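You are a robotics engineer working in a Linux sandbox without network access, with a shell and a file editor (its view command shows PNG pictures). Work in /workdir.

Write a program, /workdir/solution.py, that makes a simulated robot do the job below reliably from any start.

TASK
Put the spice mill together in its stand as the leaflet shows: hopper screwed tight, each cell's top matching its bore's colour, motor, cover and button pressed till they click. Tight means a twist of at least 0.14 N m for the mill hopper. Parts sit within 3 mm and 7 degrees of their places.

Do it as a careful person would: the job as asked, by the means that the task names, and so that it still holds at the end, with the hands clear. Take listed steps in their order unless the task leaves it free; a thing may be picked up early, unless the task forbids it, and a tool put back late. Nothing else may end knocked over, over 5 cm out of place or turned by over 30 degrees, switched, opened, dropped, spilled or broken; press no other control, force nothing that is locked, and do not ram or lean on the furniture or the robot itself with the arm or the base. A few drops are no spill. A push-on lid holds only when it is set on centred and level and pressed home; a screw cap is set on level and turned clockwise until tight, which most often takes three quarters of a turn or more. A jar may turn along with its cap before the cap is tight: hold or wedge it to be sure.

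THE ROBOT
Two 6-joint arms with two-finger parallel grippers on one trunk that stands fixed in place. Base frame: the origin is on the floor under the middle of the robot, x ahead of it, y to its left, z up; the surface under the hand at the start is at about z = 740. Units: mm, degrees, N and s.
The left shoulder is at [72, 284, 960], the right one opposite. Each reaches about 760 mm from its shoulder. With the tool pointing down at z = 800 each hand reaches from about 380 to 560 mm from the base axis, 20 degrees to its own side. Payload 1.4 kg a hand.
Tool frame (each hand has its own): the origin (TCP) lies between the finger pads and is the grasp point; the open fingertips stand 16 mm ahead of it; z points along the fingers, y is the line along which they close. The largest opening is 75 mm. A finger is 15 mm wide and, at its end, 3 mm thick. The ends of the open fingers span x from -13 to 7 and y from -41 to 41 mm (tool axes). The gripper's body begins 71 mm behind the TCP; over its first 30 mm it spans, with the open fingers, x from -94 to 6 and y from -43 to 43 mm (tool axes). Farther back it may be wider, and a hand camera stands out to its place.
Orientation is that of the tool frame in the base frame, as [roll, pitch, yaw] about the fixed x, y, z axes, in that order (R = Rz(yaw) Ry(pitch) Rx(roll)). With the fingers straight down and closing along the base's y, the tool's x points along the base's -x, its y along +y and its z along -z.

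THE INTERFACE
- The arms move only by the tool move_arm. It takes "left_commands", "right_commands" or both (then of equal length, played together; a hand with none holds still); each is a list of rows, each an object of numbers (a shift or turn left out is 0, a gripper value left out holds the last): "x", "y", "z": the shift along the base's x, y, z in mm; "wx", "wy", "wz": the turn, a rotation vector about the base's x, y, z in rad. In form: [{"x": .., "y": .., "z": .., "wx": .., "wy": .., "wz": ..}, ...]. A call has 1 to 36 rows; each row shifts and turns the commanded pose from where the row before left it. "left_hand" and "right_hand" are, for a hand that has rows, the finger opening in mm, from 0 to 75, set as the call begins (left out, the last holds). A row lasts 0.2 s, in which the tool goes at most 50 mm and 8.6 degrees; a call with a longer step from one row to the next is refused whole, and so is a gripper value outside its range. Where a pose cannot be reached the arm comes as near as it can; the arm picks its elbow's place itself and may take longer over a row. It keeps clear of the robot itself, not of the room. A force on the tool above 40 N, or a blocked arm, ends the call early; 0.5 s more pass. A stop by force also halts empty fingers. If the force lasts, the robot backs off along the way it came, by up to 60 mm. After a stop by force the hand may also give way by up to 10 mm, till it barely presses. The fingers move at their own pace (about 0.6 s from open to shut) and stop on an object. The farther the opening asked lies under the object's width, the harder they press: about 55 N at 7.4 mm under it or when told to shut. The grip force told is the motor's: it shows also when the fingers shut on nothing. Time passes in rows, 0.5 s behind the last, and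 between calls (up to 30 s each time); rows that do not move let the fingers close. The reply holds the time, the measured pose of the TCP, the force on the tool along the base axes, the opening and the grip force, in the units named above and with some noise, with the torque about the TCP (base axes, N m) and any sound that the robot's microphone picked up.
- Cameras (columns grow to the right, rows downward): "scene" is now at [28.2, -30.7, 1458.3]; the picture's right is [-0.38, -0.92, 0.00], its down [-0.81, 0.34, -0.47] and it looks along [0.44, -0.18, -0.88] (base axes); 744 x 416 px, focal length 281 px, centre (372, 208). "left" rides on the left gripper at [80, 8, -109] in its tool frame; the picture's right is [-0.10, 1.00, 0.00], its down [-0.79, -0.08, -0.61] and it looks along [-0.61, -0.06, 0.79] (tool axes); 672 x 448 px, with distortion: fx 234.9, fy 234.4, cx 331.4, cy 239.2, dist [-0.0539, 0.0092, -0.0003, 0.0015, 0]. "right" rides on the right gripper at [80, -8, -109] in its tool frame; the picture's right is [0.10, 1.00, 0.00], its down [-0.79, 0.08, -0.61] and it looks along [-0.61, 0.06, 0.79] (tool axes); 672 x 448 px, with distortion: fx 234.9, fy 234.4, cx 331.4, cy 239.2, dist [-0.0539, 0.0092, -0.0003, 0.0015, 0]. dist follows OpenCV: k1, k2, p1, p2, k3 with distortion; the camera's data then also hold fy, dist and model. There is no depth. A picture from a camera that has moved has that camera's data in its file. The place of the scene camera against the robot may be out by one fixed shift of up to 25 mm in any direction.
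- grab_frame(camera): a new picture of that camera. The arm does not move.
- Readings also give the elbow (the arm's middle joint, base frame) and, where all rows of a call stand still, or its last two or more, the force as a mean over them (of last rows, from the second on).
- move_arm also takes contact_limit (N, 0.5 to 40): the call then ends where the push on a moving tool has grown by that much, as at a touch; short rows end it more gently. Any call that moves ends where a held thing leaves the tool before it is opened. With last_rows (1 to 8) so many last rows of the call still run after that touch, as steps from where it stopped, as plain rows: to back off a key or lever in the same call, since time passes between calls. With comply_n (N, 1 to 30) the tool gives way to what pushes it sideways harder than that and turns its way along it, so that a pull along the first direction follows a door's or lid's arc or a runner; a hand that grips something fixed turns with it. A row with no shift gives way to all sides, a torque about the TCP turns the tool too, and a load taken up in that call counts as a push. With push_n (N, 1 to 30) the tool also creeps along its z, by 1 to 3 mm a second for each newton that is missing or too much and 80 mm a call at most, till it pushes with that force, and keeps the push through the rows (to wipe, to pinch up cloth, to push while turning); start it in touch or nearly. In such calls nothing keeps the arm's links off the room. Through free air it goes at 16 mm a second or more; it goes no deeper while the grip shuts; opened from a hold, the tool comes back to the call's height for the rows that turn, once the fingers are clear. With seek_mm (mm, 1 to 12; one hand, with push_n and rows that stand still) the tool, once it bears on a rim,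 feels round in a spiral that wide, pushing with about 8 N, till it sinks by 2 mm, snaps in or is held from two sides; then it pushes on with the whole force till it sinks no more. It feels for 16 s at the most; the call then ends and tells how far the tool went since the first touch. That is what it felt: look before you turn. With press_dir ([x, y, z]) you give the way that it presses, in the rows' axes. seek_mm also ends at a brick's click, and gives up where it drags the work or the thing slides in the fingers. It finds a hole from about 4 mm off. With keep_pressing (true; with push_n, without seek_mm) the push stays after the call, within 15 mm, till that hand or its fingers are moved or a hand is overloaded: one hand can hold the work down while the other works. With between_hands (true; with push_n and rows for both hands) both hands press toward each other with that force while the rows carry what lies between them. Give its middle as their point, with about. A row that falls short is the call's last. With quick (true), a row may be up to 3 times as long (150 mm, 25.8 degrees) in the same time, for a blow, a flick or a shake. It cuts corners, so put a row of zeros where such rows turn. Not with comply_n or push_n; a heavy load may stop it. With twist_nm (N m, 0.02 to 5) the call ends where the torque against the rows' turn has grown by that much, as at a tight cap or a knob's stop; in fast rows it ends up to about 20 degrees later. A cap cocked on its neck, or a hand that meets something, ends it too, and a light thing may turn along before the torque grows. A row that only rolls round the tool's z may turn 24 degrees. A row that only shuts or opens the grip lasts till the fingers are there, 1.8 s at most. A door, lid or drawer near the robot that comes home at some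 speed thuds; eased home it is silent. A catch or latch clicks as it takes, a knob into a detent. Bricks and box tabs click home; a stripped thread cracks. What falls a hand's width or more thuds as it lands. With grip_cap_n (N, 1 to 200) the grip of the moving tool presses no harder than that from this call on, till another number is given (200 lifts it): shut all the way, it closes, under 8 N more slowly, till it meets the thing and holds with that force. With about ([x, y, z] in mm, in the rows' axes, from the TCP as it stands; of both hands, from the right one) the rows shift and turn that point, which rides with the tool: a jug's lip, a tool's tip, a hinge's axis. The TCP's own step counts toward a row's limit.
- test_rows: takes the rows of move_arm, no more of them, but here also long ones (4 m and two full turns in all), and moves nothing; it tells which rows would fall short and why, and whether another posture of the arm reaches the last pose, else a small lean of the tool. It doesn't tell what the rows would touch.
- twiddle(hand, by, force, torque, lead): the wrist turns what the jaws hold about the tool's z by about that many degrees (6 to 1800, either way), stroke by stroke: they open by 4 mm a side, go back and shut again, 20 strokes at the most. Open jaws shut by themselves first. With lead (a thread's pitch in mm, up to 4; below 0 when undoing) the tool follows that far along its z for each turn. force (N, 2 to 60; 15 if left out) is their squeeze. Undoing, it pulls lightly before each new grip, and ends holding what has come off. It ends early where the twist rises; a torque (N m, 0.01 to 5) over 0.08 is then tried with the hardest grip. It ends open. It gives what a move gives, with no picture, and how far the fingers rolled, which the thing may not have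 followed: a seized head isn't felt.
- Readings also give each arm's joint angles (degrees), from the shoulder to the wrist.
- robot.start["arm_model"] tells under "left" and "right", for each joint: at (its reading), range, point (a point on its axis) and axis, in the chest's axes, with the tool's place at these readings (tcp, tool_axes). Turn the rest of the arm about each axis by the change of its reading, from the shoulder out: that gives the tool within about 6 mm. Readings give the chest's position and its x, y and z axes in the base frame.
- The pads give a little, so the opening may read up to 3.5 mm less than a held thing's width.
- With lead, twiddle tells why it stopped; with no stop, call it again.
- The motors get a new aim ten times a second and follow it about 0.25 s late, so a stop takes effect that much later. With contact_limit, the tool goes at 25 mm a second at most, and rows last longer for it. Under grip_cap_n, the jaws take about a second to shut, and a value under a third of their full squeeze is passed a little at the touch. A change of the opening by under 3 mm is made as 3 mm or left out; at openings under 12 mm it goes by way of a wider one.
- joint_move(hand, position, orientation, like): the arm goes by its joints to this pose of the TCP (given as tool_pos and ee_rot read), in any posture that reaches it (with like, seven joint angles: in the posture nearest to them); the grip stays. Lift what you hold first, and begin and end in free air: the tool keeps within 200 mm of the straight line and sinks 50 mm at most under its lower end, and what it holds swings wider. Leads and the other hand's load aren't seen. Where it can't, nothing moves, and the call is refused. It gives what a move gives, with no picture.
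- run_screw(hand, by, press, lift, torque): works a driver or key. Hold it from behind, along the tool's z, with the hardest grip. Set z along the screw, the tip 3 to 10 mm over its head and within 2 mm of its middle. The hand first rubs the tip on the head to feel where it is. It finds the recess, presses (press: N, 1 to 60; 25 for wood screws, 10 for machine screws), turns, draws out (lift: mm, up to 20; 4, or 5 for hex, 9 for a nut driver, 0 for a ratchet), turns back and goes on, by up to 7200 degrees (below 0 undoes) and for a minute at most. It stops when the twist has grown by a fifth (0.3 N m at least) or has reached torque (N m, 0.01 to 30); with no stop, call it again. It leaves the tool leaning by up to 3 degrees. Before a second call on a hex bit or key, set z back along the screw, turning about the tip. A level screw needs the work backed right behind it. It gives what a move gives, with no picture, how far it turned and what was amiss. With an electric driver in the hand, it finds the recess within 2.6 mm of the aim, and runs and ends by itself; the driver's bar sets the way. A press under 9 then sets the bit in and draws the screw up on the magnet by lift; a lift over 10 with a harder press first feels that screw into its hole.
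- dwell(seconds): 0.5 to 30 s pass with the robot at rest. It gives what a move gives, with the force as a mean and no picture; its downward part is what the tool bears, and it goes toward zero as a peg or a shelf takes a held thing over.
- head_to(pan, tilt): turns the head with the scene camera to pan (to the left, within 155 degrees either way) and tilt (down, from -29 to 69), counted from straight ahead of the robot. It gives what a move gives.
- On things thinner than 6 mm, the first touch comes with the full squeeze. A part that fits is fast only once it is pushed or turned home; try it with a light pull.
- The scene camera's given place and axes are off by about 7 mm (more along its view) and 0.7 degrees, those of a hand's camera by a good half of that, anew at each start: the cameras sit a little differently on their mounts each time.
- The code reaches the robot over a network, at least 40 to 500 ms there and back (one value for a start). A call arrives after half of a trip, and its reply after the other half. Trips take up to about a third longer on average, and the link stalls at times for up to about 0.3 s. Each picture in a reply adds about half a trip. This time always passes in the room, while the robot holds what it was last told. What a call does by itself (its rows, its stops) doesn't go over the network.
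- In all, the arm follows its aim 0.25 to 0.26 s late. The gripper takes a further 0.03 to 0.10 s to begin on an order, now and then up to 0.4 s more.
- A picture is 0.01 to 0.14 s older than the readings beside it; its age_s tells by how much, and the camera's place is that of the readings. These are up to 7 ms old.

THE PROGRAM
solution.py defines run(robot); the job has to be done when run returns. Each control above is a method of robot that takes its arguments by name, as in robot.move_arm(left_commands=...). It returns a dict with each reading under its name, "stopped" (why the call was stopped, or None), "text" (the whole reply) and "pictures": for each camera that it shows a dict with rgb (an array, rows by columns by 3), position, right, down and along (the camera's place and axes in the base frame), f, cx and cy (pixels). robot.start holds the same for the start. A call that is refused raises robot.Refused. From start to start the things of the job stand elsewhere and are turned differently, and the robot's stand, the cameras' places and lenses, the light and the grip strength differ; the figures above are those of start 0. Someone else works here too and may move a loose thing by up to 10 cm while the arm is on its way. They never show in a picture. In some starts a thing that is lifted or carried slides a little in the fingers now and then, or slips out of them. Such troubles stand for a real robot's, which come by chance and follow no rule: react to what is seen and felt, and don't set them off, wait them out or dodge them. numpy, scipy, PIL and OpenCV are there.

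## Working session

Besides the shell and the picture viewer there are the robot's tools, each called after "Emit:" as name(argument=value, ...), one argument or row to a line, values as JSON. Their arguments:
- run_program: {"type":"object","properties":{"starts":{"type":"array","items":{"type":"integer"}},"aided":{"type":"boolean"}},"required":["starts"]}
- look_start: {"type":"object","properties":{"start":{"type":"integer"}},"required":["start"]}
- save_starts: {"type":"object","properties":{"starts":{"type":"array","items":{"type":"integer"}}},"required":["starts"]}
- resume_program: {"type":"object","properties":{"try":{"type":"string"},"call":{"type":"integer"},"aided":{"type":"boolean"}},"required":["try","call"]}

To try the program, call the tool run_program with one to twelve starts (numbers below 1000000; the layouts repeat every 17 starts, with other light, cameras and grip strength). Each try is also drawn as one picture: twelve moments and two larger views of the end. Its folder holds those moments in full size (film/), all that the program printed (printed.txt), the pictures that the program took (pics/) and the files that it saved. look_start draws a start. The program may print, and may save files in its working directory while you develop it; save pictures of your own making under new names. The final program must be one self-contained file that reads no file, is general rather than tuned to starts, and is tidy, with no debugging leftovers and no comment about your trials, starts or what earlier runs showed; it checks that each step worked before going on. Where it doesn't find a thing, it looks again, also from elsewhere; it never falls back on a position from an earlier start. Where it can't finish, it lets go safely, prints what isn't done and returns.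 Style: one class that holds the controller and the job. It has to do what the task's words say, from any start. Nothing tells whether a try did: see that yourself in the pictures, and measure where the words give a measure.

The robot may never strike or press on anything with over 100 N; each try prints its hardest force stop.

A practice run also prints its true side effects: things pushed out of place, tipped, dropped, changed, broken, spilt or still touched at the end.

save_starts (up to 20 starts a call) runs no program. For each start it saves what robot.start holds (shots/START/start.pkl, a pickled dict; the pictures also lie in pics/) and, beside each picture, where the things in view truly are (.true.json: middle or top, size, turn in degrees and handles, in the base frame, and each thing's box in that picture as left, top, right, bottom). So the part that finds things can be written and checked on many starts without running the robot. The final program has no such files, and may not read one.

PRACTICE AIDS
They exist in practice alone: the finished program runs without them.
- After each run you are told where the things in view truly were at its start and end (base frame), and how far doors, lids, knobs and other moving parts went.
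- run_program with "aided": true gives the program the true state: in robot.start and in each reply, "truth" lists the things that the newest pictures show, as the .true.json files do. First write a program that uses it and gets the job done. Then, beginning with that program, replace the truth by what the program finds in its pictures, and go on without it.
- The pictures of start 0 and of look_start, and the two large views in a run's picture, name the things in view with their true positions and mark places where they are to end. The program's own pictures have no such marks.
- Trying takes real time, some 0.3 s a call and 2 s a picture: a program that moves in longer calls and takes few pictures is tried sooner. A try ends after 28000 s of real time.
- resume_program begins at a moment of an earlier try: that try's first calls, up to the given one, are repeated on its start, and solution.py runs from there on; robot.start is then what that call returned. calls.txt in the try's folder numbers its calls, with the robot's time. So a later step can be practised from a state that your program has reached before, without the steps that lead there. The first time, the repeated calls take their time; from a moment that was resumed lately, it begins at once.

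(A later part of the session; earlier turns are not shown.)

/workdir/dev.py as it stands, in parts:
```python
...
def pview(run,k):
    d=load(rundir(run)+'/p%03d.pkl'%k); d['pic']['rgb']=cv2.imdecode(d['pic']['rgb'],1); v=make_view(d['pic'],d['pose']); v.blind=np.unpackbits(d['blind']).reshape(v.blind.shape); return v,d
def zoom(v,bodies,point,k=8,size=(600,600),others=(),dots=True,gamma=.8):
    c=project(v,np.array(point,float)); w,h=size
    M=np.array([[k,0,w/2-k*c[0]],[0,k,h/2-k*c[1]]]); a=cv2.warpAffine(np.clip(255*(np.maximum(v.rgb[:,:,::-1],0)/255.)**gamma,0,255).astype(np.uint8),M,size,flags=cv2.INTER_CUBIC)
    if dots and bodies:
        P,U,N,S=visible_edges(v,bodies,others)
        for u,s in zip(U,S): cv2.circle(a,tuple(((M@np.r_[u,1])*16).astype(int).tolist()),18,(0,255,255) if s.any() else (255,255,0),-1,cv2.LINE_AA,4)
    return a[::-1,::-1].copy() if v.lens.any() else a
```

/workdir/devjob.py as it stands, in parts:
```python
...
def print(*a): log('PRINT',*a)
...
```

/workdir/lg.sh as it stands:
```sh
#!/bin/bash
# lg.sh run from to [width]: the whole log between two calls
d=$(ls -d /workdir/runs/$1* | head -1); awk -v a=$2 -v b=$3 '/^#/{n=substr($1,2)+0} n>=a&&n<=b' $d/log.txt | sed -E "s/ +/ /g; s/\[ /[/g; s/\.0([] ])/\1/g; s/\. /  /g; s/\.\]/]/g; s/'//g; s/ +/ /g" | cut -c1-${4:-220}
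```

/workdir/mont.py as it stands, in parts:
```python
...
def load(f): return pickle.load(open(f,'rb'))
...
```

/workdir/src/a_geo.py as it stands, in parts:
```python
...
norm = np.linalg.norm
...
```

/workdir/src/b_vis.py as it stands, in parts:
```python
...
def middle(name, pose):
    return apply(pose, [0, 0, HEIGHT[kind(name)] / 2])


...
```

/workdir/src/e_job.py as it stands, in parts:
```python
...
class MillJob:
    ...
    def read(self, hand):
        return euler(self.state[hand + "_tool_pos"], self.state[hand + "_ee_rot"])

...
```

```bash
cd /workdir; cat devjob.py; echo ------; cat tmp/drop.py; echo -----; cat mk.sh ds.py tmp/f.sh tmp/ed.py ls.sh; echo ----; cat dev.py
```

```text
import pickle, json, traceback, time
np.set_printoptions(precision=1,suppress=True,linewidth=200)
NAMES={'mill stand':'stand','mill foot':'foot','grinding cone':'cone','mill hopper':'hopper','motor unit':'motor','battery cell':'cell','mill cover':'cover','mill button':'button'}
RESUME=None; UNTIL=None
LOG=open('log.txt','w')
_print=print
def log(*a): _print(*a,file=LOG,flush=True)
def print(*a): log('PRINT',*a)
class Spy:
    def __init__(s,r): s.r=r; s.start=r.start; s.Refused=r.Refused; s.n=0; s.truth=r.start.get('truth'); s.pic=None; s.k=0
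    def __getattr__(s,name):
        def f(**k):
            o=getattr(s.r,name)(**k); s.n+=1
            if name=='grab_frame':
                s.truth=o.get('truth'); s.pic=o['pictures'][k['camera']]; log(f'#{s.n} grab',k['camera'],'pic',s.k); s.k+=1
                return o
            hs=[h for h in HANDS if h+'_commands' in k or k.get('hand')==h]
            extra=[l.replace('the force on the tool changed by as much as was asked','CONTACT').split(';')[0] for l in o['text'].split('\n') if not l.startswith(('left','right','time_s','chest','head pan','stops so far'))]
            log(f'#{s.n} t{o["time_s"]:.0f}',name if name!='move_arm' else '',' '.join(f"{a.replace('_commands','')}={len(b) if a.endswith('commands') else b}" for a,b in k.items()),
                *[f"{o[h+'_tool_pos']} {o[h+'_ee_rot']} F{o.get(h+'_mean force',o[h+'_ft_force'])} T{o[h+'_torque']} g{o[h+'_finger_gap']}/{o[h+'_grip_force']}".replace(', ',' ') for h in hs],*extra)
            return o
        return f
_fit=fit; FITS=[]
def fit(view,group,guess,spread,others=(),*a,**k):
    r=_fit(view,group,guess,spread,others,*a,**k); FITS.append(dict(cam=view.pose,group=group,guess=guess,spread=spread,others=list(others),pose=r[0],match=r[1],left=r[2]))
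    if CUR: CUR['fits'].append(FITS[-1])
    return r
CUR={}; ALL=[]
class Dev(MillJob):
    def true(s,name,pose):
        T=[t for t in s.robot.truth or [] if NAMES.get(t['name'])==kind(name)]
        return min(T,key=lambda t:norm(middle(name,pose)-t['centre'])) if T else None
    def tr(s,name,pose):
        t=s.true(name,pose); return f"truth {np.array(t['centre'])} t{t['tilt']} y{t['yaw']} est-truth {middle(name,pose)-t['centre']}" if t else ''
    def flush(s):
        if CUR: pickle.dump(CUR,open('p%03d.pkl'%CUR['k'],'wb')); CUR.clear()
    def view(s,hand):
        s.flush(); v=super().view(hand); pic=dict(s.robot.pic); pic['rgb']=cv2.imencode('.png',pic['rgb'])[1] if KEEP else None
        CUR.update(k=s.robot.k-1,pic=pic,pose=v.pose,blind=np.packbits(v.blind),truth=s.robot.truth,things=dict(s.things),load=dict(s.load),mount=s.mount[hand],hand=hand,gap=s.gap(hand),fits=[],step=s.step)
        return v
    def locate(s,hand,view,names):
        old=middle(names[0],s.things[names[0]]); k=len(FITS); m=super().locate(hand,view,names); p=s.things[names[0]]
        log('   locate',hand,names,'m %.2f'%max(f['match'] for f in FITS[k:]),'' if m else 'NOMATCH','moved',middle(names[0],p)-old,'axis',np.degrees(p[:3,2]),s.tr(names[0],p),'err',offset(s.read(hand),s.actual(hand))); return m
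    def check_load(s,hand,view):
        old=s.load[hand][1]; m=super().check_load(hand,view); n,pl=s.load[hand]; p=s.held(hand); c=shift(z=HEIGHT[kind(n)]/2)
        log('   load',n,'m %.2f (%.2f %.2f)'%(m,FITS[-2]['match'],FITS[-1]['match']),'change',offset(old@c,pl@c),'axis',np.degrees(p[:3,2]),s.tr(n,p)); return m
    def compare(s,hand,watcher,*a):
        n=s.load[hand][0]; old=s.held(hand); k=len(FITS); r=super().compare(hand,watcher,*a); p=s.held(hand); b=BENEATH[kind(n)][0]
        d=lower_end(n,p)-lower_end(n,s.seat(n,MOUTH[kind(n)])); t1,t2=s.true(n,p),s.true(b,s.things[b])
        e=(middle(n,p)-middle(b,s.things[b]))-(np.array(t1['centre'])-t2['centre']) if t1 and t2 else ''
        log('   COMPARE',n,'miss',d,'tilt',swing(s.seat(n,0)[:3,2],p[:3,2]),'load change',lower_end(n,p)-lower_end(n,old),'m',np.array([f['match']*100 for f in FITS[k:]]).astype(int),'relerr',e,'true tilt',t1 and t1['tilt']); return r
    def sink(s,hand,depth,*a):
        g=super().sink(hand,depth,*a); log('   SINK needed %.1f gone %.1f'%(depth,g)); return g
    def standing_out(s,hand,name,*a):
        k=len(FITS); r=super().standing_out(hand,name,*a); F=max(FITS[k+1:] or FITS[-1:],key=lambda f:f['match']); x=''
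        m=s.true('motor',s.things['motor']) if 'motor' in s.built else None; t=s.true(name,s.things[name])
        if m and name=='motor': x='spin%+.0f'%((heading(s.things[name][:3,0])-m['yaw']-45+90)%180-90)
        elif m and t and kind(name)=='cell': x='ok' if (abs((heading(np.subtract(t['centre'],m['centre']))-m['yaw']-45+90)%180-90)<45)==(t['tilt']<90) else 'WRONGBORE'
        log('   PROUD',name,r and round(r,1),'m %.2f%s'%(F['match'],x),'tilt %.1f'%angle(F['pose'][:3,2],F['guess'][:3,2]),s.tr(name,s.things[name])); return r
    def detect(s,view,D,names,*a):
        t=time.time(); r=super().detect(view,D,names,*a); log('   DETECT %.0fs'%(time.time()-t),'hand' if view.lens.any() else 'scene','lost',list(s.lost),'; '.join(f"{n} {middle(n,s.things[n])[:2].round()} {s.tr(n,s.things[n]).split('est-truth')[-1]}" for n in names if n in s.things)) if names else 0; return r
    def survey(s,w):
        super().survey(w); pickle.dump((s.robot.pic,s.robot.truth,s.scene_shift,dict(s.things),s.space.astype(np.float16),s.room),open('scene%03d.pkl'%(s.robot.k-1),'wb'))
    def plan(s,name,*a,**k):
        t=time.time(); r=super().plan(name,*a,**k); log('   plan',name,r[0],'pitch %.0f'%np.degrees(np.arctan2(-r[1][2,0],-r[1][2,2])),'yaw %.0f'%heading(-r[1][:3,0]),'%.1fs'%(time.time()-t)); return r
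    def do(s,name):
        s.step=name; s.flush(); tag=f'{name}_{s.robot.n}'
        pickle.dump({k:v for k,v in s.__dict__.items() if k not in ('robot','do')}|dict(n=s.robot.n),open(f'state_{tag}.pkl','wb')); log('STEP',tag,'real %.0f cpu %.0f'%(time.time()-T0,time.process_time()))
        if name==UNTIL: raise SystemExit
        try: return super().do(name)
        except RuntimeError: log('   AT',' < '.join(f.name for f in traceback.extract_tb(__import__('sys').exc_info()[2])[:1:-1])); raise
KEEP=True; T0=time.time()
def run(robot):
    global STEPS
    if RESUME:
        s=Dev.__new__(Dev); s.__dict__.update(pickle.load(open('/workdir/runs/'+RESUME,'rb'))); s.robot=Spy(robot); s.robot.n=s.n; s.state=robot.start; k=STEPS.index(s.step); done=STEPS[:k]; do=s.do
        s.do=lambda n: None if n in done else do(n)
    else: s=Dev(Spy(robot))
    try: s.run()
    except SystemExit: pass
    except Exception: log(traceback.format_exc()); _print(traceback.format_exc()[-300:])
    s.flush(); log('END real %.0f cpu %.0f'%(time.time()-T0,time.process_time())); _print('built',len(s.built))
------
PARTS=globals().get('PARTS',['button','foot','hopper','cone','motor','cell0','cover','cell2','button'])
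def go(s):
    rng=np.random.default_rng(int(abs(s.robot.start['left_tool_pos'][0]*10+s.robot.start['right_tool_pos'][1]*1000))+globals().get('SEED',0))
    if not s.attempt(s.do,'stand'): return
    def target(name):
        P=s.things['stand']@shift(z=LET_GO[kind(name)]); return P if end_up(name)>0 else P@shift(z=50)@turn(x=180)
    def get(name,check):
        s.step=name; s.flush(); tag=f'{name}_{s.robot.n}'
        pickle.dump({k:v for k,v in s.__dict__.items() if k not in ('robot','do','top')}|dict(n=s.robot.n),open(f'state_{tag}.pkl','wb')); log('STEP',tag)
        try:
            if name not in s.lost and not any(s.load.values()): s.survey(name)
            if not check:
                if name in s.lost: s.find(name)
                if not any(s.load.values()): s.take(name,target(name))
                return
            hand,tool=s.fetch(name,target(name)); s.travel(hand,shift(z=45)@tool,3); s.check_load(hand,s.view(hand))
            t=s.true(name,s.held(hand)); good=t and abs(t['tilt']-90+90*end_up(name))<8 and norm(middle(name,s.held(hand))-t['centre'])<20
            log('RESULT',name,'ok' if good else 'BAD',s.failures,t and t['tilt'])
        except RuntimeError: log('   AT',' < '.join(f.name for f in traceback.extract_tb(__import__('sys').exc_info()[2])[:0:-1])); raise
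    def drop(name):
        hand=next(h for h in HANDS if s.load[h])
        for _ in range(300):
            a=s.actual(hand); p=np.array([rng.uniform(300,600),rng.uniform(-220,220),740+rng.uniform(90,170)])
            T=moved(a,np.r_[p-a[:3,3],0,0,bearing(hand,p)-bearing(hand,a[:3,3])]); T=moved(T,np.r_[0,0,0,rng.normal(0,22,3)])
            if norm(p[:2]-s.things['stand'][:2,3])>90 and s.strain(hand,T[None],75)[0]<2: break
        s.travel(hand,T); log('DROP',name,p.round())
        s.play(hand,[shift(*rng.normal(0,8,2),3)@s.read(hand)],2,**{hand+'_hand':75.})
        try: s.note_slip(hand)
        except RuntimeError: pass
    bad=set()
    for name in PARTS:
        if name in bad: continue
        s.top=lambda: LET_GO[kind(name)]+10
        if not (s.attempt(get,name,False) and s.attempt(lambda: any(s.load.values()) and drop(name)) and s.attempt(get,name,True)): log('RESULT',name,'FAILED'); bad.add(name)
        s.attempt(s.withdraw)
Dev.run=go
-----
#!/bin/bash
# mk.sh ['extra python']: development build
cd /workdir; cat src/[a-e]_*.py devjob.py > solution.py; echo "$1" >> solution.py; python -m pyflakes solution.py 2>/dev/null | grep -v "imported but unused"; python -c "import ast;ast.parse(open('solution.py').read())"
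import sys,glob,re,pickle,numpy as np
N={'foot':'mill foot','cone':'grinding cone','hopper':'mill hopper','motor':'motor unit','cell':'battery cell','cover':'mill cover','button':'mill button'}
for d in sorted(glob.glob(f'/workdir/runs/{sys.argv[1]}*')):
    print('==',d.split('/')[-1]); out=''; on=False; tb=False; msgs=[]
    for l in open(d+'/log.txt'):
        l=re.sub(r' +',' ',l.strip())
        if l.startswith('#'):
            c=l.split()[0]
            if 'leant' in l: out+=' LEANT'+c
            elif 'force' in l.lower() and 'contact_limit' not in l: out+=' FORCE'+c
            if on==1 and 'grab scene' in l:
                T=[t for t in pickle.load(open(d+'/scene%03d.pkl'%int(l.split()[-1]),'rb'))[1] or [] if t['name']==N[kn] and (kn!='cell' or t['centre'][2]!=755)]
                t=min(T,key=lambda t:np.linalg.norm(np.array(t['centre'])-p)) if T else None
                out+=' (%d,%d,%d t%d)'%(*t['centre'],t['tilt']) if t else ' (?)'; on=2
        elif l.startswith('DROP'): kn=l.split()[1].rstrip('0123'); p=np.array(l.split('[')[1].strip(']').split(),float); out+=' | '+kn+c; on=1
        elif l.startswith('load') and on: out+='+'
        elif l.startswith('DETECT') and ' hand ' in l: out+='d'
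        elif l.startswith('PRINT') and 'Trouble' in l:
            m=l.split(':',1)[1]; k=next((b for a,b in (('slipped','slip'),('not quite','quite'),('seemed','refute'),('nowhere','nowhere'),('no way to','nograsp'),('no free','noway'),('no room','noroom'),('not close','noclose'),("can't be held",'canthold'),('not get','notget'),('no place','noplace'),('reach','reach')) if a in m),m)
            out+=' !'+k+(c if k not in out[out.rfind('|'):] else '')
        elif l.startswith('RESULT'): out+=' '+' '.join(l.split()[2:3])+(' '+l.split()[-1] if 'BAD' in l else ''); on=False
        elif l.startswith('Traceback'): tb=True
        elif l.startswith('END'): out+=' '+l
        elif tb and not l.startswith(('locate','load')): msgs.append(l)
    print(re.sub(r'( !\w+)(\1)+',lambda m:m.group(1)+'*%d'%(len(m.group(0))//len(m.group(1))),out),*msgs[-4:])
f () 
{ 
    ./lg.sh $1 $2 $3 220 | grep -vE "grab|^ *AT|STEP|right_hand=75 \[1|left_hand=75 \[1" | sed -E 's/ T\[[^]]*\]//; s/err \[.*//; s/ t[0-9]+ (l|r)/ \1/' | cut -c1-${4:-170}
}
def edit(path, *pairs):
    s=open(path).read()
    for a,b in zip(pairs[::2],pairs[1::2]):
        assert s.count(a)==1,(s.count(a),a)
        s=s.replace(a,b)
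    open(path,'w').write(s)
def method(path,name,text):
    "replace a method/function"
    import re
    s=open(path).read()
    m=re.search(r'^( *)def '+name+r'\(.*?(?=^\1(?:def |# -{5})|^\S|\Z)' if text.startswith(' ') else r'^()def '+name+r'\(.*?(?=^\n\n\S|\Z)',s,re.S|re.M); assert m,name
    tail='\n' if text.startswith(' ') and m.end()<len(s) else ''
    open(path,'w').write(s[:m.start()]+text.rstrip('\n')+'\n'+tail+s[m.end():])
B,C,D,E=('/workdir/src/'+n for n in ('b_vis.py','c_find.py','d_plan.py','e_job.py'))
#!/bin/bash
python /workdir/ls.py "$@" | awk '{k=$0; gsub(/[0-9]+/,"",k); if (k==p && /!/) {n++} else {if(n) print "   (x" n " more)"; n=0; if (length) print}; p=k}'
----
import pickle,glob,sys,time,json,os
for _f in sorted(glob.glob('/workdir/src/*.py')): exec(compile(open(_f).read(),_f,'exec'))
from mont import mont,load
np.set_printoptions(precision=2,suppress=True,linewidth=200)
NAMES={'mill stand':'stand','mill foot':'foot','grinding cone':'cone','mill hopper':'hopper','motor unit':'motor','battery cell':'cell','mill cover':'cover','mill button':'button'}
def true_pose(t):
    n=NAMES[t['name']]; c=np.array(t['centre'])
    if 45<t['tilt']<135:
        a=t['yaw']+(90 if n=='cell' else 180); return frame(c)@turn(z=a)@turn(y=90)@shift(z=-HEIGHT[n]/2)
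    return frame(c)@turn(z=t['yaw']+(45 if n=='motor' else 0))@turn(y=180*(t['tilt']>90))@shift(z=-HEIGHT[n]/2)
def rundir(run): return f'/workdir/runs/{run}' if os.path.isdir(f'/workdir/runs/{run}') else sorted(glob.glob(f'/workdir/runs/{run}*'))[-1]
def pview(run,k):
    d=load(rundir(run)+'/p%03d.pkl'%k); d['pic']['rgb']=cv2.imdecode(d['pic']['rgb'],1); v=make_view(d['pic'],d['pose']); v.blind=np.unpackbits(d['blind']).reshape(v.blind.shape); return v,d
def zoom(v,bodies,point,k=8,size=(600,600),others=(),dots=True,gamma=.8):
    c=project(v,np.array(point,float)); w,h=size
    M=np.array([[k,0,w/2-k*c[0]],[0,k,h/2-k*c[1]]]); a=cv2.warpAffine(np.clip(255*(np.maximum(v.rgb[:,:,::-1],0)/255.)**gamma,0,255).astype(np.uint8),M,size,flags=cv2.INTER_CUBIC)
    if dots and bodies:
        P,U,N,S=visible_edges(v,bodies,others)
        for u,s in zip(U,S): cv2.circle(a,tuple(((M@np.r_[u,1])*16).astype(int).tolist()),18,(0,255,255) if s.any() else (255,255,0),-1,cv2.LINE_AA,4)
    return a[::-1,::-1].copy() if v.lens.any() else a
```

```bash
cd /workdir; python ds.py 042; cat > tmp/b1.py <<'E'
exec(open('/workdir/dev.py').read())
tiles=[];lab=[]
for d in sorted(glob.glob('/workdir/runs/04[12]_*')):
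    for f in sorted(glob.glob(d+'/p*.pkl')):
        k=int(f[-7:-4]) if f[-8]=='p' else int(os.path.basename(f)[1:-4])
        D=load(f)
        if D['step']!='button' or D['pic']['rgb'] is None or not D['truth']: continue
        T=[t for t in D['truth'] if t['name']=='mill button']
        if not T or not D['fits']: continue
        t=T[0]
        F=[f for f in D['fits'] if f['group'][0][0]=='button']
        if not F: continue
        F=max(F,key=lambda f:f['match'])
        print(os.path.basename(d),k,t['centre'],t['tilt'],round(F['match'],2),'dist %.0f'%norm(middle('button',F['pose'])-F['cam'][:3,3]),'held' if any(D['load'].values()) else '')
E
python tmp/b1.py | awk '{print}' | grep -E "042" | head -80
```

```text
== 042_start12
 | button#41 (414,216,752 t90)++ BAD 178 | foot#77 (?) !reach#80 !reachd !refute#86 !reachd !refutedd !reachddd*2dddddd !reachdddd !nograsp#152d !refuteddddd*2dd+ !noclose#219dddddddddd !nowhere#246ddd !reach FAILED | hopper#271 (?)d !refute#276++++ BAD None | cone#347 (?) !nograsp#354 !nograsp*13 FAILED | motor#419 (?) !reach#422 !reach*3d
== 042_start13
 | button#46 (233,200,747 t0) !noclose#60 !noclose++ ok | foot#107 (427,-316,766 t90) !reach#110 !reachd !refute#114 !reachdddddd !refutedddddddddddd !nowhere#162dddddddddddd !nowhereddddddd !reachdddddddddddd !nowheredddddddddddd*2 !nowhereddddddddddd*2d !nowhereddddd !refute FAILED | hopper#401 (510,144,760 t180)+++ ok | cone#456 (439,153,751 t99)++++ !canthold#527++++ !canthold++++ !canthold++++ !canthold++++ !canthold++++ !canthold++++ !canthold++++ !canthold++++ !canthold++++ !canthold++++ !canthold++++ !canthold++++ !canthold++++ !canthold FAILED | motor#1459 (521,-84,764 t94)++ ok !noclose#1495 !noclose*13 FAILED | cover#1657 (183,232,752 t180) !reach#1660 !reach*4d !reach*2dddd !refute#1678dddd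 !reachddd*2 !reachdd*2d !nograsp#1724ddd !reach FAILED | cell#1745 (640,-2,747 t90) !noclose#1759 !noclose*4d !noclose*4 END real 5090 cpu 1655 output = tuple(x.copy() for x in output) ~~~~~~^^ numpy._core._exceptions._ArrayMemoryError: Unable to allocate 36.2 GiB for an array with shape (37464, 129664) and data type float64 
== 042_start15
 | button#44 (653,152,747 t180)d !refute#49d !refuted*7 !refute !nograsp#108 !nograsp*4 FAILED | foot#139 (695,35,762 t0) !nograsp#146 !nograsp++ ok | hopper#184 (890,988,26 t90)ddddd !reach#200dddddddddddd !nowhere#233dddddddddddd !nowheredddd !reachdddddddddddd !nowhereddddddddddd*2d !nowhereddddddddddd*2d !nowheredddddddddddd*2 !nowheredddd !refute#535dddddddddddd !nowheredddddddddddd !nowhere FAILED | cone#617 (487,-158,751 t99) !nograsp#624 !nograsp*13 FAILED | motor#691 (524,149,769 t0) !reach#694 !reachd !refute#698 !reachd !refutedd*3dd !refuteddd*2ddddddd !refutedddd*2dddddddd !nowhere#810dddddddddddd !nowheredddd !reach FAILED | cell#867 (342,164,747 t90)++ BAD 9 | cover#904 (730,-270,765 t90) !reach#907 !reach*2d !reachdd !refute#918d !reach*3d !reachd*2ddd !reachdd*2 !refutedd !reach FAILED | cell#977 (313,-109,747 t90)+++ ok END real 5197 cpu 2201
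== 042_start2
 | button#44 (491,-306,752 t90)+ !noclose#73+ !noclose*4++ BAD 178 | foot#179 (357,132,762 t0)++ ok | hopper#218 (535,70,760 t0)++ ok | cone#258 (606,-93,773 t0) !reach#261 !noclose#272++++ !canthold#346++++ !canthold++++ !canthold++++ !canthold++++ !canthold++++ !canthold++++ !canthold++++ !canthold++++ !canthold++++ !canthold++++ !canthold+++ !noclose FAILED | motor#1139 (600,-206,764 t94)++++ !canthold#1208++++ !canthold++++ BAD 1 | cell#1352 (349,-165,747 t90)++ ok | cover#1388 (706,15,765 t90) !reach#1391ddd !reach*2ddddd !reachdddddddddddd !nowhere#1445dddd !refute#1457dddd !reachdd*2ddd !reachd*2dd !reachdddddddddddd !nowhereddddd !reachddddddd !reach FAILED | cell#1576 (691,-276,757 t90) !nograsp#1583 !nograsp*13 FAILED | button#1670 (478,226,747 t0)+d+d+d++ ok END real 4325 cpu 1036
042_start12 9 [392.0, 150.0, 747.0] 0 0.89 dist 205 
042_start12 10 [392.0, 150.0, 747.0] 0 0.87 dist 177 
042_start12 11 [383.0, 152.0, 802.0] 0 0.88 dist 144 held
042_start12 13 [414.0, 216.0, 752.0] 90 0.82 dist 224 
042_start12 14 [414.0, 216.0, 752.0] 90 0.82 dist 211 
042_start12 15 [414.0, 216.0, 752.0] 90 0.75 dist 179 
042_start12 16 [421.0, 222.0, 807.0] 89 0.98 dist 135 held
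042_start12 17 [320.0, 65.0, 952.0] 178 0.97 dist 135 held
042_start13 9 [343.0, 47.0, 747.0] 0 0.89 dist 207 
042_start13 10 [343.0, 47.0, 747.0] 0 0.91 dist 175 
042_start13 11 [340.0, 49.0, 800.0] 1 0.9 dist 143 held
042_start13 13 [233.0, 200.0, 747.0] 0 0.91 dist 219 
042_start13 14 [233.0, 200.0, 747.0] 0 0.87 dist 202 
042_start13 15 [233.0, 200.0, 747.0] 0 0.9 dist 177 
042_start13 17 [233.0, 200.0, 747.0] 0 0.9 dist 216 
042_start13 18 [233.0, 200.0, 747.0] 0 0.75 dist 203 
042_start13 19 [233.0, 200.0, 747.0] 0 0.73 dist 174 
042_start13 21 [233.0, 200.0, 747.0] 0 0.91 dist 213 
042_start13 22 [233.0, 200.0, 747.0] 0 0.86 dist 191 
042_start13 23 [233.0, 200.0, 747.0] 0 0.88 dist 165 
042_start13 24 [235.0, 207.0, 805.0] 0 0.89 dist 134 held
042_start13 25 [320.0, -57.0, 955.0] 1 0.86 dist 134 held
042_start15 9 [427.0, -277.0, 747.0] 0 0.85 dist 213 
042_start15 10 [427.0, -277.0, 747.0] 0 0.84 dist 179 
042_start15 11 [422.0, -279.0, 800.0] 1 0.84 dist 148 held
042_start15 13 [653.0, 152.0, 747.0] 180 0.55 dist 250 
042_start15 15 [653.0, 152.0, 747.0] 180 0.76 dist 251 
042_start15 16 [653.0, 152.0, 747.0] 180 0.52 dist 200 
042_start15 17 [653.0, 152.0, 747.0] 180 0.0 dist 175 
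042_start15 19 [653.0, 152.0, 747.0] 180 0.79 dist 251 
042_start15 20 [653.0, 152.0, 747.0] 180 0.71 dist 210 
042_start15 22 [653.0, 152.0, 747.0] 180 0.84 dist 249 
042_start15 23 [653.0, 152.0, 747.0] 180 0.0 dist 206 
042_start15 25 [653.0, 152.0, 747.0] 180 0.77 dist 249 
042_start15 26 [653.0, 152.0, 747.0] 180 0.63 dist 198 
042_start15 27 [653.0, 152.0, 747.0] 180 0.0 dist 176 
042_start15 29 [653.0, 152.0, 747.0] 180 0.51 dist 259 
042_start15 31 [653.0, 152.0, 747.0] 180 0.65 dist 249 
042_start15 32 [653.0, 152.0, 747.0] 180 0.58 dist 205 
042_start15 33 [653.0, 152.0, 747.0] 180 0.49 dist 177 
042_start15 35 [653.0, 152.0, 747.0] 180 0.69 dist 244 
042_start15 36 [653.0, 152.0, 747.0] 180 0.0 dist 201 
042_start15 38 [653.0, 152.0, 747.0] 180 0.76 dist 249 
042_start15 39 [653.0, 152.0, 747.0] 180 0.51 dist 203 
042_start15 41 [653.0, 152.0, 747.0] 180 0.69 dist 249 
042_start15 42 [653.0, 152.0, 747.0] 180 0.72 dist 240 
042_start15 44 [653.0, 152.0, 747.0] 180 0.68 dist 247 
042_start15 45 [653.0, 152.0, 747.0] 180 0.68 dist 243 
042_start15 47 [653.0, 152.0, 747.0] 180 0.57 dist 247 
042_start15 49 [653.0, 152.0, 747.0] 180 0.61 dist 246 
042_start15 51 [653.0, 152.0, 747.0] 180 0.63 dist 248 
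042_start2 9 [283.0, 137.0, 747.0] 0 0.87 dist 201 
042_start2 10 [283.0, 137.0, 747.0] 0 0.87 dist 173 
042_start2 11 [279.0, 133.0, 800.0] 0 0.87 dist 140 held
042_start2 13 [491.0, -306.0, 752.0] 90 0.58 dist 219 
042_start2 14 [491.0, -306.0, 752.0] 90 0.55 dist 205 
042_start2 15 [491.0, -306.0, 752.0] 90 0.63 dist 186 
042_start2 16 [487.0, -290.0, 804.0] 90 0.88 dist 148 held
042_start2 17 [381.0, -269.0, 752.0] 90 0.77 dist 209 
042_start2 18 [381.0, -269.0, 752.0] 90 0.77 dist 177 
042_start2 20 [381.0, -269.0, 752.0] 90 0.85 dist 224 
042_start2 21 [381.0, -269.0, 752.0] 90 0.87 dist 200 
042_start2 22 [381.0, -269.0, 752.0] 90 0.84 dist 176 
042_start2 23 [380.0, -266.0, 807.0] 90 0.88 dist 142 held
042_start2 24 [383.0, -306.0, 752.0] 90 0.77 dist 219 
042_start2 25 [383.0, -306.0, 752.0] 90 0.84 dist 186 
042_start2 27 [385.0, -306.0, 752.0] 90 0.81 dist 225 
042_start2 28 [385.0, -306.0, 752.0] 90 0.8 dist 206 
042_start2 29 [385.0, -306.0, 752.0] 90 0.77 dist 177 
042_start2 31 [385.0, -306.0, 752.0] 90 0.81 dist 224 
042_start2 32 [385.0, -306.0, 752.0] 90 0.76 dist 216 
042_start2 33 [385.0, -306.0, 752.0] 90 0.77 dist 188 
042_start2 35 [385.0, -306.0, 752.0] 90 0.82 dist 222 
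042_start2 36 [385.0, -306.0, 752.0] 90 0.75 dist 215 
042_start2 37 [385.0, -306.0, 752.0] 90 0.76 dist 188 
042_start2 39 [385.0, -306.0, 752.0] 90 0.81 dist 223 
042_start2 40 [385.0, -306.0, 752.0] 90 0.8 dist 207 
042_start2 41 [385.0, -306.0, 752.0] 90 0.86 dist 180 
042_start2 42 [387.0, -295.0, 809.0] 90 0.95 dist 138 held
042_start2 43 [315.0, -45.0, 946.0] 178 0.95 dist 140 held
```

```bash
cd /workdir; cat > tmp/b2.py <<'E'
exec(open('/workdir/dev.py').read())
tiles=[]
for r,k in [('042_start12',10),('042_start12',11),('042_start12',14),('042_start12',15),('042_start12',16),('042_start12',17),('042_start15',10),('042_start15',15),('042_start15',20),('042_start15',26),('042_start15',32),('042_start13',25),('042_start2',14),('042_start2',18),('042_start2',25),('042_start2',23),('042_start2',42),('042_start2',43)]:
    v,d=pview(r,k); F=max([f for f in d['fits'] if f['group'][0][0]=='button'],key=lambda f:f['match'])
    t=[t for t in d['truth'] if t['name']=='mill button'][0]
    a=zoom(v,[],middle('button',F['pose']),k=5,size=(300,300),gamma=.55); cv2.putText(a,f"{r[-7:]} {k} t{t['tilt']}",(3,15),0,.5,(0,255,255),1); tiles.append(a)
cv2.imwrite('tmp/b2.png',np.vstack([np.hstack(tiles[i:i+6]) for i in range(0,18,6)]))
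E
python tmp/b2.py
```

```text
(no output)
```

View /workdir/tmp/b2.png

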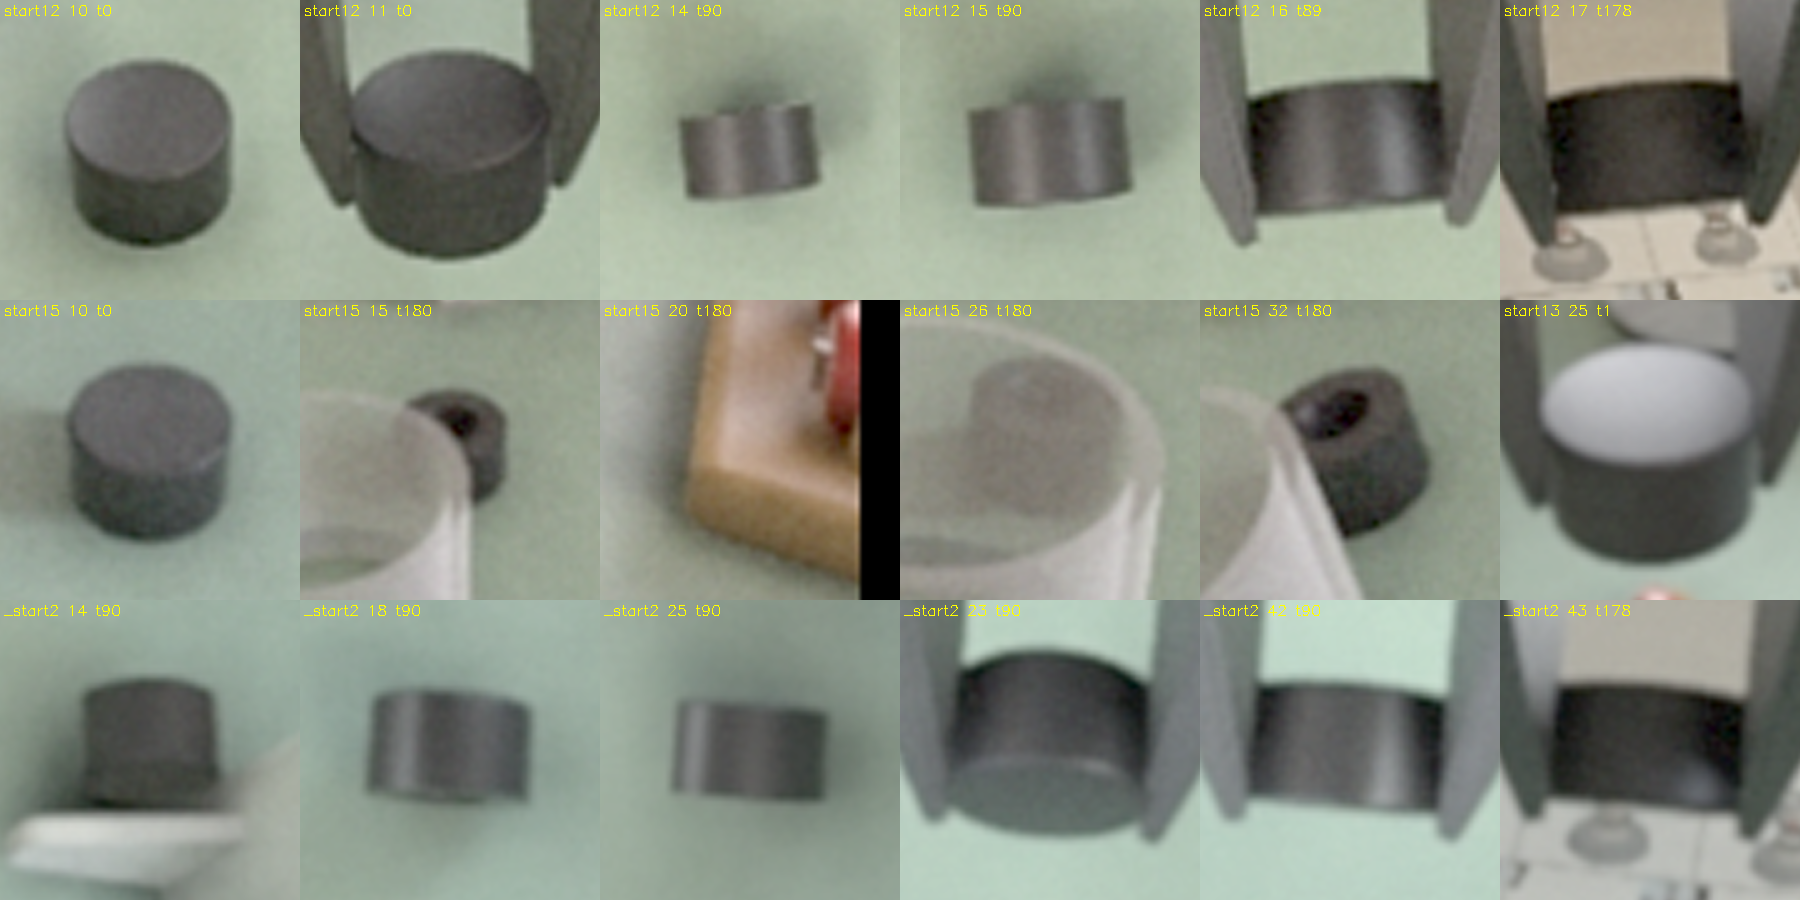

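```bash
cd /workdir; source tmp/f.sh; f 042_start13 1480 1510 220; grep -n "grab" runs/042_start13/log.txt | awk -F'[# ]' '$2>1478 && $2<1510'
```

```text
#1480 right=12 contact_limit=4 [335.2 -174.6 768.6] [178.2 -24.3 -135.6] F[0.2 0.2 0.2] g43.9/50.9 stopped in row 10 (right hand): CONTACT
#1481 right=1 right_hand=62.4 [336.5 -173.5 768.7] [178.5 -24.3 -135.6] F[-1.08 -0.42 0.35] g62.9/0.0
#1482 right=4 [338.7 -172.2 785.1] [178.4 -24.6 -135.6] F[0.8 -0.4 -0.4] g62.9/0.0
#1483 right=7 right_hand=75 [346.3 -166.2 834.7] [178.5 -24.6 -135.7] F[0.42 0.32 -0.59] g74.8/0.0
 DETECT 0s scene lost [foot] cell0 [449 -74] [7.8 -4.5 0 ]; cover [608 -125] [-7.3 2.2 -0.5]; motor [329 -181] [2 0.9 -0.4]
 plan cell0 right pitch 0 yaw -11 0.0s
#1486 right=26 right_hand=75 [455.4 -68 838] [179.2 0.2 168.4] F[-1.43 -0.76 0.03] g74.8/0.1
 locate right [cell0] m 0.82 moved [-15.4 2.2 -0.1] axis [57.3 1.5 0 ] truth [441 -70 755] t90 y-94 est-truth [-7.6 -2.3 -0.1] 
 plan cell0 right pitch 0 yaw 2 0.0s
#1488 right=2 [437.5 -65.5 832.5] [179.8 -0.6 -178.8] F[-0.2 -0.5 -0.8] g74.8/0.1
#1489 right=5 right_hand=30 [438.8 -65.6 808.5] [179.5 0.1 -178.4] F[-0.3 -0.11 0.37] g29.9/0.0
 locate right [cell0] m 0.79 moved [0.1 0.2 0 ] axis [57.3 1.5 -0 ] truth [441 -70 755] t90 y-94 est-truth [-7.5 -2.2 -0.1] 
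#1491 right=3 [438.8 -65.8 787] [179.6 -0.3 -178.5] F[-0.7 -1.1 0.1] g29.9/0.1
#1492 right=6 contact_limit=12 [440.4 -64.9 764.6] [179.6 -0.2 -178.5] F[0.3 -0.8 2] g29.9/0.0
#1493 right=1 right_hand=0 [440.3 -64.6 764.5] [179.6 -0.3 -178.3] F[-0.48 -0.07 3.62] g19.7/51.1
#1494 right=1 right_hand=30 [440 -64.7 764.5] [179.6 -0.3 -178.3] F[-0.03 -0.28 3.19] g29.6/0.1
#1495 right=5 [439.7 -65.7 830.5] [179.4 -0.5 -178.4] F[1.3 0.7 -0.2] g29.6/0.0
PRINT Trouble: the fingers did not close on the cell.
 DETECT 0s scene lost [foot] cell0 [447 -66] [5.6 -1.3 -0.1]; cell2 [454 -133] [-3.1 1.3 -0 ]; cell3 [452 -165] [-3.5 2 -0 ]
 plan cell0 right pitch 10 yaw -0 0.0s
#1498 right=24 right_hand=75 [440.9 -59.5 835.8] [-179.8 9.3 -179.7] F[-0.56 -0.3 0.02] g75.1/0.0
 locate right [cell0] m 0.79 moved [-10.2 -1.3 -0.1] axis [57.3 0.8 -0.1] truth [441 -65 755] t90 y-94 est-truth [-4.6 -2.6 -0.2] 
 plan cell0 right pitch 0 yaw 1 0.0s
#1500 right=7 right_hand=30 [444.3 -60.4 804.2] [179.8 0.2 -179.5] F[-0.62 -0.24 0.09] g29.9/0.1
 locate right [cell0] m 0.81 moved [-0.7 -0.4 0.1] axis [57.3 0.6 -0.1] truth [441 -65 755] t90 y-94 est-truth [-5.3 -3 -0.1] 
#1502 right=3 [439.7 -62 787.3] [179.5 -1.1 -179.6] F[0 -1.2 -0.3] g29.9/0.1
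#1503 right=6 contact_limit=12 [440 -61.8 766.2] [179.5 -1.1 -179.6] F[-0.9 -0.2 1.1] g29.9/0.0
#1504 right=1 right_hand=0 [440 -61.9 765.5] [179.5 -1.1 -179.5] F[0.66 0.13 2.2] g19.7/50.9
#1505 right=1 right_hand=30 [440.1 -61.6 765.8] [179.6 -1.3 -179.5] F[-0.93 -0.79 1.21] g29.6/0.1
#1506 right=5 [438.6 -61.1 830.4] [179.5 -1.4 -179.3] F[0.6 0.3 -1] g29.6/0.1
PRINT Trouble: the fingers did not close on the cell.
 DETECT 0s scene lost [foot] cell0 [449 -64] [7.6 -2 -0.1]; cell2 [454 -130] [-4.3 0.6 -0 ]; cell3 [451 -163] [-3.5 1.5 0 ]
 plan cell0 right pitch 0 yaw 0 0.0s
#1509 right=26 right_hand=75 [449.1 -56.4 837.5] [179.3 -1 -179.2] F[-0.2 -0.05 0.51] g75.1/0.1
 locate right [cell0] m 0.82 moved [-11.8 -0.4 0 ] axis [57.3 0.8 -0.1] truth [441 -62 755] t90 y-94 est-truth [-4.2 -2.4 -0.1] 
 plan cell0 right pitch 30 yaw 1 0.0s
2114:#1485 grab scene pic 369
2118:#1487 grab right pic 370
2123:#1490 grab right pic 371
2134:#1497 grab scene pic 372
2138:#1499 grab right pic 373
2142:#1501 grab right pic 374
2153:#1508 grab scene pic 375
```

```bash
cd /workdir; source tmp/f.sh; f 042_start13 1745 1775 220; f 042_start2 58 90 220;
```

```text
#1745 right=11 [485.2 -68.9 835.5] [154.7 36.1 -171.1] F[1.6 0.4 -1.5] g12.9/51.4
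DROP cell2 [488 -75 833]
#1746 right=3 right_hand=75 [500.1 -67.7 842.7] [154.2 37 -171.4] F[-1.43 -0.32 0.3] g75.1/0.0
 DETECT 0s scene lost [foot, cover, cell2] cell0 [447 -24] [4.3 -3.7 -0.1]; cone [668 -25] [-11.8 -1.3 -0.5]
 DETECT 13s scene lost [foot, cover] cell2 [433 -135] [-16.6 -11.4 -8 ]
#1749 right=23 right_hand=75 [383.1 -149.6 821.1] [-179.1 10.5 -160.3] F[0 0.36 0.48] g75.1/0.1
 locate right [cell2] m 0.89 moved [17.4 14 -0.1] axis [57 -5.5 1.4] truth [450 -124 755] t90 y-100 est-truth [0.8 2.6 -8.1] 
 plan cell2 right pitch 0 yaw -6 0.0s
#1751 right=9 right_hand=75 [432.2 -110.5 826.3] [178.8 0.8 174.9] F[-1.47 -0.34 0.2] g75.1/0.0
 locate right [cell2] m 0.86 moved [0.6 -2.6 0 ] axis [57.1 -4.6 1.4] truth [450 -124 755] t90 y-100 est-truth [1.4 0 -8 ] 
 plan cell2 right pitch 0 yaw -5 0.0s
#1753 right=5 right_hand=30 [431.6 -117.7 800.6] [178.8 0.6 175.1] F[0.05 0.05 0.37] g30.3/0.0
 locate right [cell2] m 0.78 moved [0.5 -0.1 0 ] axis [57.1 -4.8 1.4] truth [450 -124 755] t90 y-100 est-truth [1.9 -0 -8 ] 
#1755 right=3 [433.6 -118.3 779.9] [179.3 0.6 175.1] F[0 0.4 0.1] g30.3/0.0
#1756 right=6 contact_limit=12 [433.9 -118.1 762.9] [179.2 0.4 175.2] F[-1.2 -0.4 11.3] g30.3/0.0
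#1757 right=1 right_hand=0 [433.6 -117.4 762.8] [178.9 0 175.1] F[-0.79 -0.49 10.16] g19.7/51.0
#1758 right=1 right_hand=30 [432.5 -118.8 762.8] [179.2 -0.1 175.4] F[0.36 -0.5 11.47] g29.6/0.1
#1759 right=5 [436.2 -118.7 820.2] [179.7 1.6 175.4] F[1.9 0.4 -0.8] g29.6/0.1
PRINT Trouble: the fingers did not close on the cell.
 DETECT 0s scene lost [foot, cover, cell2] cell0 [449 -21] [6.1 -4.8 -0.1]; cell3 [443 -121] [-6.7 0.1 0 ]
 DETECT 13s scene lost [foot, cover] cell2 [435 -132] [-14.8 -11.5 -8 ]
#1762 right=27 right_hand=75 [394.2 -155.7 825.1] [-179.6 11.1 -150] F[0 -0.14 0.55] g75.1/0.0
 locate right [cell2] m 0.78 moved [9.1 16.1 -0 ] axis [57 -5.6 0.2] truth [450 -121 755] t90 y-101 est-truth [-5.6 4.7 -8 ] 
 plan cell2 right pitch 10 yaw -6 0.0s
#1764 right=10 right_hand=75 [418.7 -107.6 832.4] [179.4 10.9 174.9] F[-0.96 -0.87 -0.02] g75.1/0.1
 locate right [cell2] m 0.89 moved [1.9 -1.6 0 ] axis [57 -5.4 0.1] truth [450 -121 755] t90 y-101 est-truth [-3.8 3.1 -8 ] 
 plan cell2 right pitch -10 yaw -5 0.0s
#1766 right=7 [439.7 -117 828] [178.7 -9 174.1] F[-2.3 -1.1 -0.4] g75.1/0.0
#1767 right=5 right_hand=30 [435.2 -115 801] [178.5 -9.3 174.8] F[-0.36 -0.27 0.53] g30.3/0.0
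 locate right [cell2] m 0.76 moved [-1.2 -0 0 ] axis [57 -6 0.2] truth [450 -121 755] t90 y-101 est-truth [-5 3.1 -8 ] 
#1769 right=3 [429.9 -113.9 780] [178.7 -9.1 174] F[1.5 -0.2 -0.2] g30.3/0.0
#1770 right=5 contact_limit=12 [431.6 -112.4 764.9] [178.5 -8.8 174.1] F[0.9 -1.7 3.4] g30.3/0.2
#1771 right=1 [431.3 -112.7 764.8] [177.7 -8.2 174] F[3.3 1.4 6.3] g30.3/0.0
#1772 right=1 [430.8 -113.4 764.5] [178.1 -8.7 173.6] F[-0.5 -1.1 4] g30.3/0.0
#1773 right=1 right_hand=0 [429.6 -112.7 764.9] [178 -8.9 173.7] F[1.45 0.47 5.61] g19.7/50.8
#1774 right=1 right_hand=30 [428.5 -113.7 765] [178.2 -9.2 173.6] F[-0.33 -0.42 3.1] g29.6/0.1
#1775 right=5 [436.3 -113.2 825.9] [178.8 -9.1 173.7] F[-0.7 -1 0.1] g29.6/0.1
PRINT Trouble: the fingers did not close on the cell.
#58 right=7 [485.5 -283.2 816.4] [-158.3 0 -166.3] F[0.72 0.39 -0.51] g22.8/54.2
 load button m 0.79 (0.79 0.88) change [-1.6 0.4 2.9 -0 -0.4 -0.1] axis [-55.9 -12.4 2.2] truth [487 -290 804] t90 y-74 est-truth [0.5 -3.8 -1.4]
#60 right=17 [382.7 -267.6 810.9] [-179.6 4.3 -66.9] F[0.9 0.1 -1.2] g22.8/53.9
#61 right=4 [382.4 -266.2 779.3] [-178.9 4.3 -66.4] F[-0.3 0.1 0.6] g22.8/53.8
#62 right=13 contact_limit=4 [383 -266.1 765.5] [-178.9 4.3 -66.3] F[1.1 -0.7 2.3] g22.8/53.8 stopped in row 10 (right hand): CONTACT
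#63 right=1 right_hand=42 [383.1 -266.2 765.6] [-178.9 4.3 -66.1] F[0.32 0.02 0.34] g41.8/0.0
#64 right=4 [383.7 -266.4 784.1] [-179 4.3 -66] F[0.8 0.9 -1.2] g41.8/0.0
#65 right=7 right_hand=75 [382.8 -267.1 835.2] [-178.9 4.3 -66.1] F[0.17 0.22 -0.75] g74.8/0.1
 plan button right pitch -20 yaw -64 0.1s
#66 right=29 right_hand=75 [379.3 -287.3 829.6] [169.9 -20.5 117.6] F[-0.97 0.44 0.36] g74.8/0.1
 locate right [button] m 0.77 moved [0.5 -0.7 -0.1] axis [23.3 -52.3 -0 ] truth [381 -269 752] t90 y25 est-truth [-0.6 -1.3 -0.1] 
 plan button right pitch -20 yaw -63 0.1s
#68 right=6 right_hand=50 [380.8 -281.6 797] [170.5 -21.3 117] F[-0.42 0.05 0.42] g50.0/0.1
 locate right [button] m 0.77 moved [-0.4 0.7 -0 ] axis [24.1 -52 -0 ] truth [381 -269 752] t90 y25 est-truth [-1 -0.6 -0.1] 
#70 right=3 [382.7 -274.7 779.6] [170.2 -21.3 118.3] F[-0.1 1.2 0.5] g50.0/0.0
#71 right=6 contact_limit=12 [387.9 -272.9 777.7] [168.3 -21.2 119.2] F[0.7 0.2 1.2] g50.0/0.3 stopped in row 4 (right hand): CONTACT
#72 right=1 right_hand=50 [387.9 -272.9 777.7] [168.3 -21.2 119.2] F[0.58 -0.53 1.94] g50.0/0.2
#73 right=4 [375.3 -286.6 823.2] [171.3 -21.4 117.9] F[-0.1 0.4 -0.8] g50.0/0.0
PRINT Trouble: the fingers did not close on the button.
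 DETECT 0s scene lost [] button [379 -273] [-1.7 -4.1 -0.1]
#76 right=17 right_hand=75 [329.9 -267.8 823.2] [177.8 9.7 -179.2] F[-0.2 0.14 0.56] g74.8/0.0
 locate right [button] m 0.85 moved [3.4 0.5 0.1] axis [23.2 -52.4 0.6] truth [381 -269 752] t90 y25 est-truth [1.7 -3.6 -0 ] 
 plan button right pitch 0 yaw -66 0.2s
#78 right=13 right_hand=75 [384.7 -270.1 825.8] [179.4 -1.6 114.7] F[-0.33 0.14 0.06] g74.8/0.1
 locate right [button] m 0.87 moved [-0.8 -0.2 -0 ] axis [23.3 -52.3 0.6] truth [381 -269 752] t90 y25 est-truth [0.9 -3.8 -0 ] 
 plan button right pitch -10 yaw 114 0.2s
#80 right=27 [377.7 -260.9 822.6] [-179.6 -7.5 -66.1] F[-0.4 -0.5 -0.8] g74.8/0.0
#81 right=5 right_hand=50 [380.3 -263.8 794] [-179.2 -7.7 -65.4] F[-0.09 0.12 -0.01] g50.0/0.1
 locate right [button] m 0.84 moved [-0.7 0 0 ] axis [23.5 -52.2 0.7] truth [381 -269 752] t90 y25 est-truth [0.2 -3.7 -0 ] 
#83 right=3 [380.5 -263.9 775.9] [-179.5 -7.9 -65.1] F[-1.4 -0.2 0.1] g50.0/0.1
#84 right=6 contact_limit=12 [379.9 -265.1 755.3] [-179.6 -8.2 -64.9] F[-2.5 1.3 9.9] g49.6/0.1
#85 right=1 right_hand=0 [383.2 -264 755.2] [-179 -8.3 -65] F[-0.69 1.71 6.41] g22.8/54.5
#86 right=3 [380.5 -265.6 766.2] [-179.5 -8.3 -65] F[0.1 -0.3 -0.3] g22.8/54.1
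#87 right=7 [378.1 -262 811.5] [-179.5 -8.3 -64.8] F[-0.08 0.07 -0.91] g22.8/53.3
 load button m 0.85 (0.85 0.88) change [-0.8 0.3 -0.7 0 0.1 -0.1] axis [24 -52 0.8] truth [380 -266 807] t90 y26 est-truth [-1.1 -2.6 1.7]
#89 right=2 [379.8 -303.9 796.5] [-179.5 -7.8 -73.8] F[0.5 -0.4 0.9] g22.8/53.5
#90 right=4 [380.2 -304.4 763.1] [-180 -7.3 -74.2] F[-0.8 -1.1 0.3] g22.8/53.9
```

```bash
cd /workdir; cat > tmp/b3.py <<'E'
exec(open('/workdir/dev.py').read())
tiles=[]
for r,k in [('042_start13',370),('042_start13',371),('042_start13',374)]:
    v,d=pview(r,k); F=max([f for f in d['fits'] if f['group'][0][0]=='cell'],key=lambda f:f['match'])
    a=zoom(v,[('cell',F['pose'])],middle('cell',F['pose']),k=4,size=(600,600),gamma=.7); tiles.append(a)
    print([ (t['name'],t['centre'],t['size'] if 'size' in t else '',t['yaw']) for t in d['truth'] if 'cell' in t['name']])
cv2.imwrite('tmp/b2.png',np.hstack(tiles))
E
python tmp/b3.py; grep -h "right_hand=0\|left_hand=0" runs/041_*/log.txt | grep -oE " g[0-9.]+/" | sort | uniq -c | sort -k2 | head -60 | tr '\n' ' '
```

```text
[('battery cell', [441.0, -70.0, 755.0], [14.0, 14.0, 50.0], -94.0), ('battery cell', [544.0, -289.0, 747.0], [14.0, 14.0, 50.0], -85.0), ('battery cell', [458.0, -138.0, 755.0], [14.0, 14.0, 50.0], -94.0), ('battery cell', [456.0, -172.0, 755.0], [14.0, 14.0, 50.0], -94.0), ('cell rest', [460.0, -122.0, 747.0], [140.0, 64.0, 14.0], -94.0)]
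[('battery cell', [441.0, -70.0, 755.0], [14.0, 14.0, 50.0], -94.0), ('battery cell', [544.0, -289.0, 747.0], [14.0, 14.0, 50.0], -85.0), ('battery cell', [458.0, -138.0, 755.0], [14.0, 14.0, 50.0], -94.0), ('battery cell', [456.0, -172.0, 755.0], [14.0, 14.0, 50.0], -94.0), ('cell rest', [460.0, -122.0, 747.0], [140.0, 64.0, 14.0], -94.0)]
[('battery cell', [441.0, -65.0, 755.0], [14.0, 14.0, 50.0], -94.0), ('battery cell', [544.0, -289.0, 747.0], [14.0, 14.0, 50.0], -85.0), ('battery cell', [457.0, -134.0, 755.0], [14.0, 14.0, 50.0], -94.0), ('battery cell', [455.0, -167.0, 755.0], [14.0, 14.0, 50.0], -94.0), ('cell rest', [459.0, -117.0, 747.0], [140.0, 64.0, 14.0], -94.0)]
     15  g0.0/       1  g10.4/       2  g10.5/       2  g10.6/       1  g10.7/       2  g10.9/       2  g12.5/       5  g12.6/       2  g12.7/      15  g12.8/      39  g12.9/       2  g13.0/       2  g13.1/       1  g20.4/       1  g21.2/       1  g21.5/       4  g21.8/       2  g22.4/       1  g22.6/       6  g22.8/       1  g22.9/       1  g23.0/       3  g23.1/       1  g23.2/       1  g42.8/       1  g42.9/       3  g43.0/       2  g43.2/       4  g43.5/       6  g49.2/       8  g49.3/       1  g49.4/      14  g49.5/      15  g49.6/       7  g49.7/      18  g49.8/       4  g49.9/      40  g50.0/       2  g50.1/       1  g50.2/ 
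```

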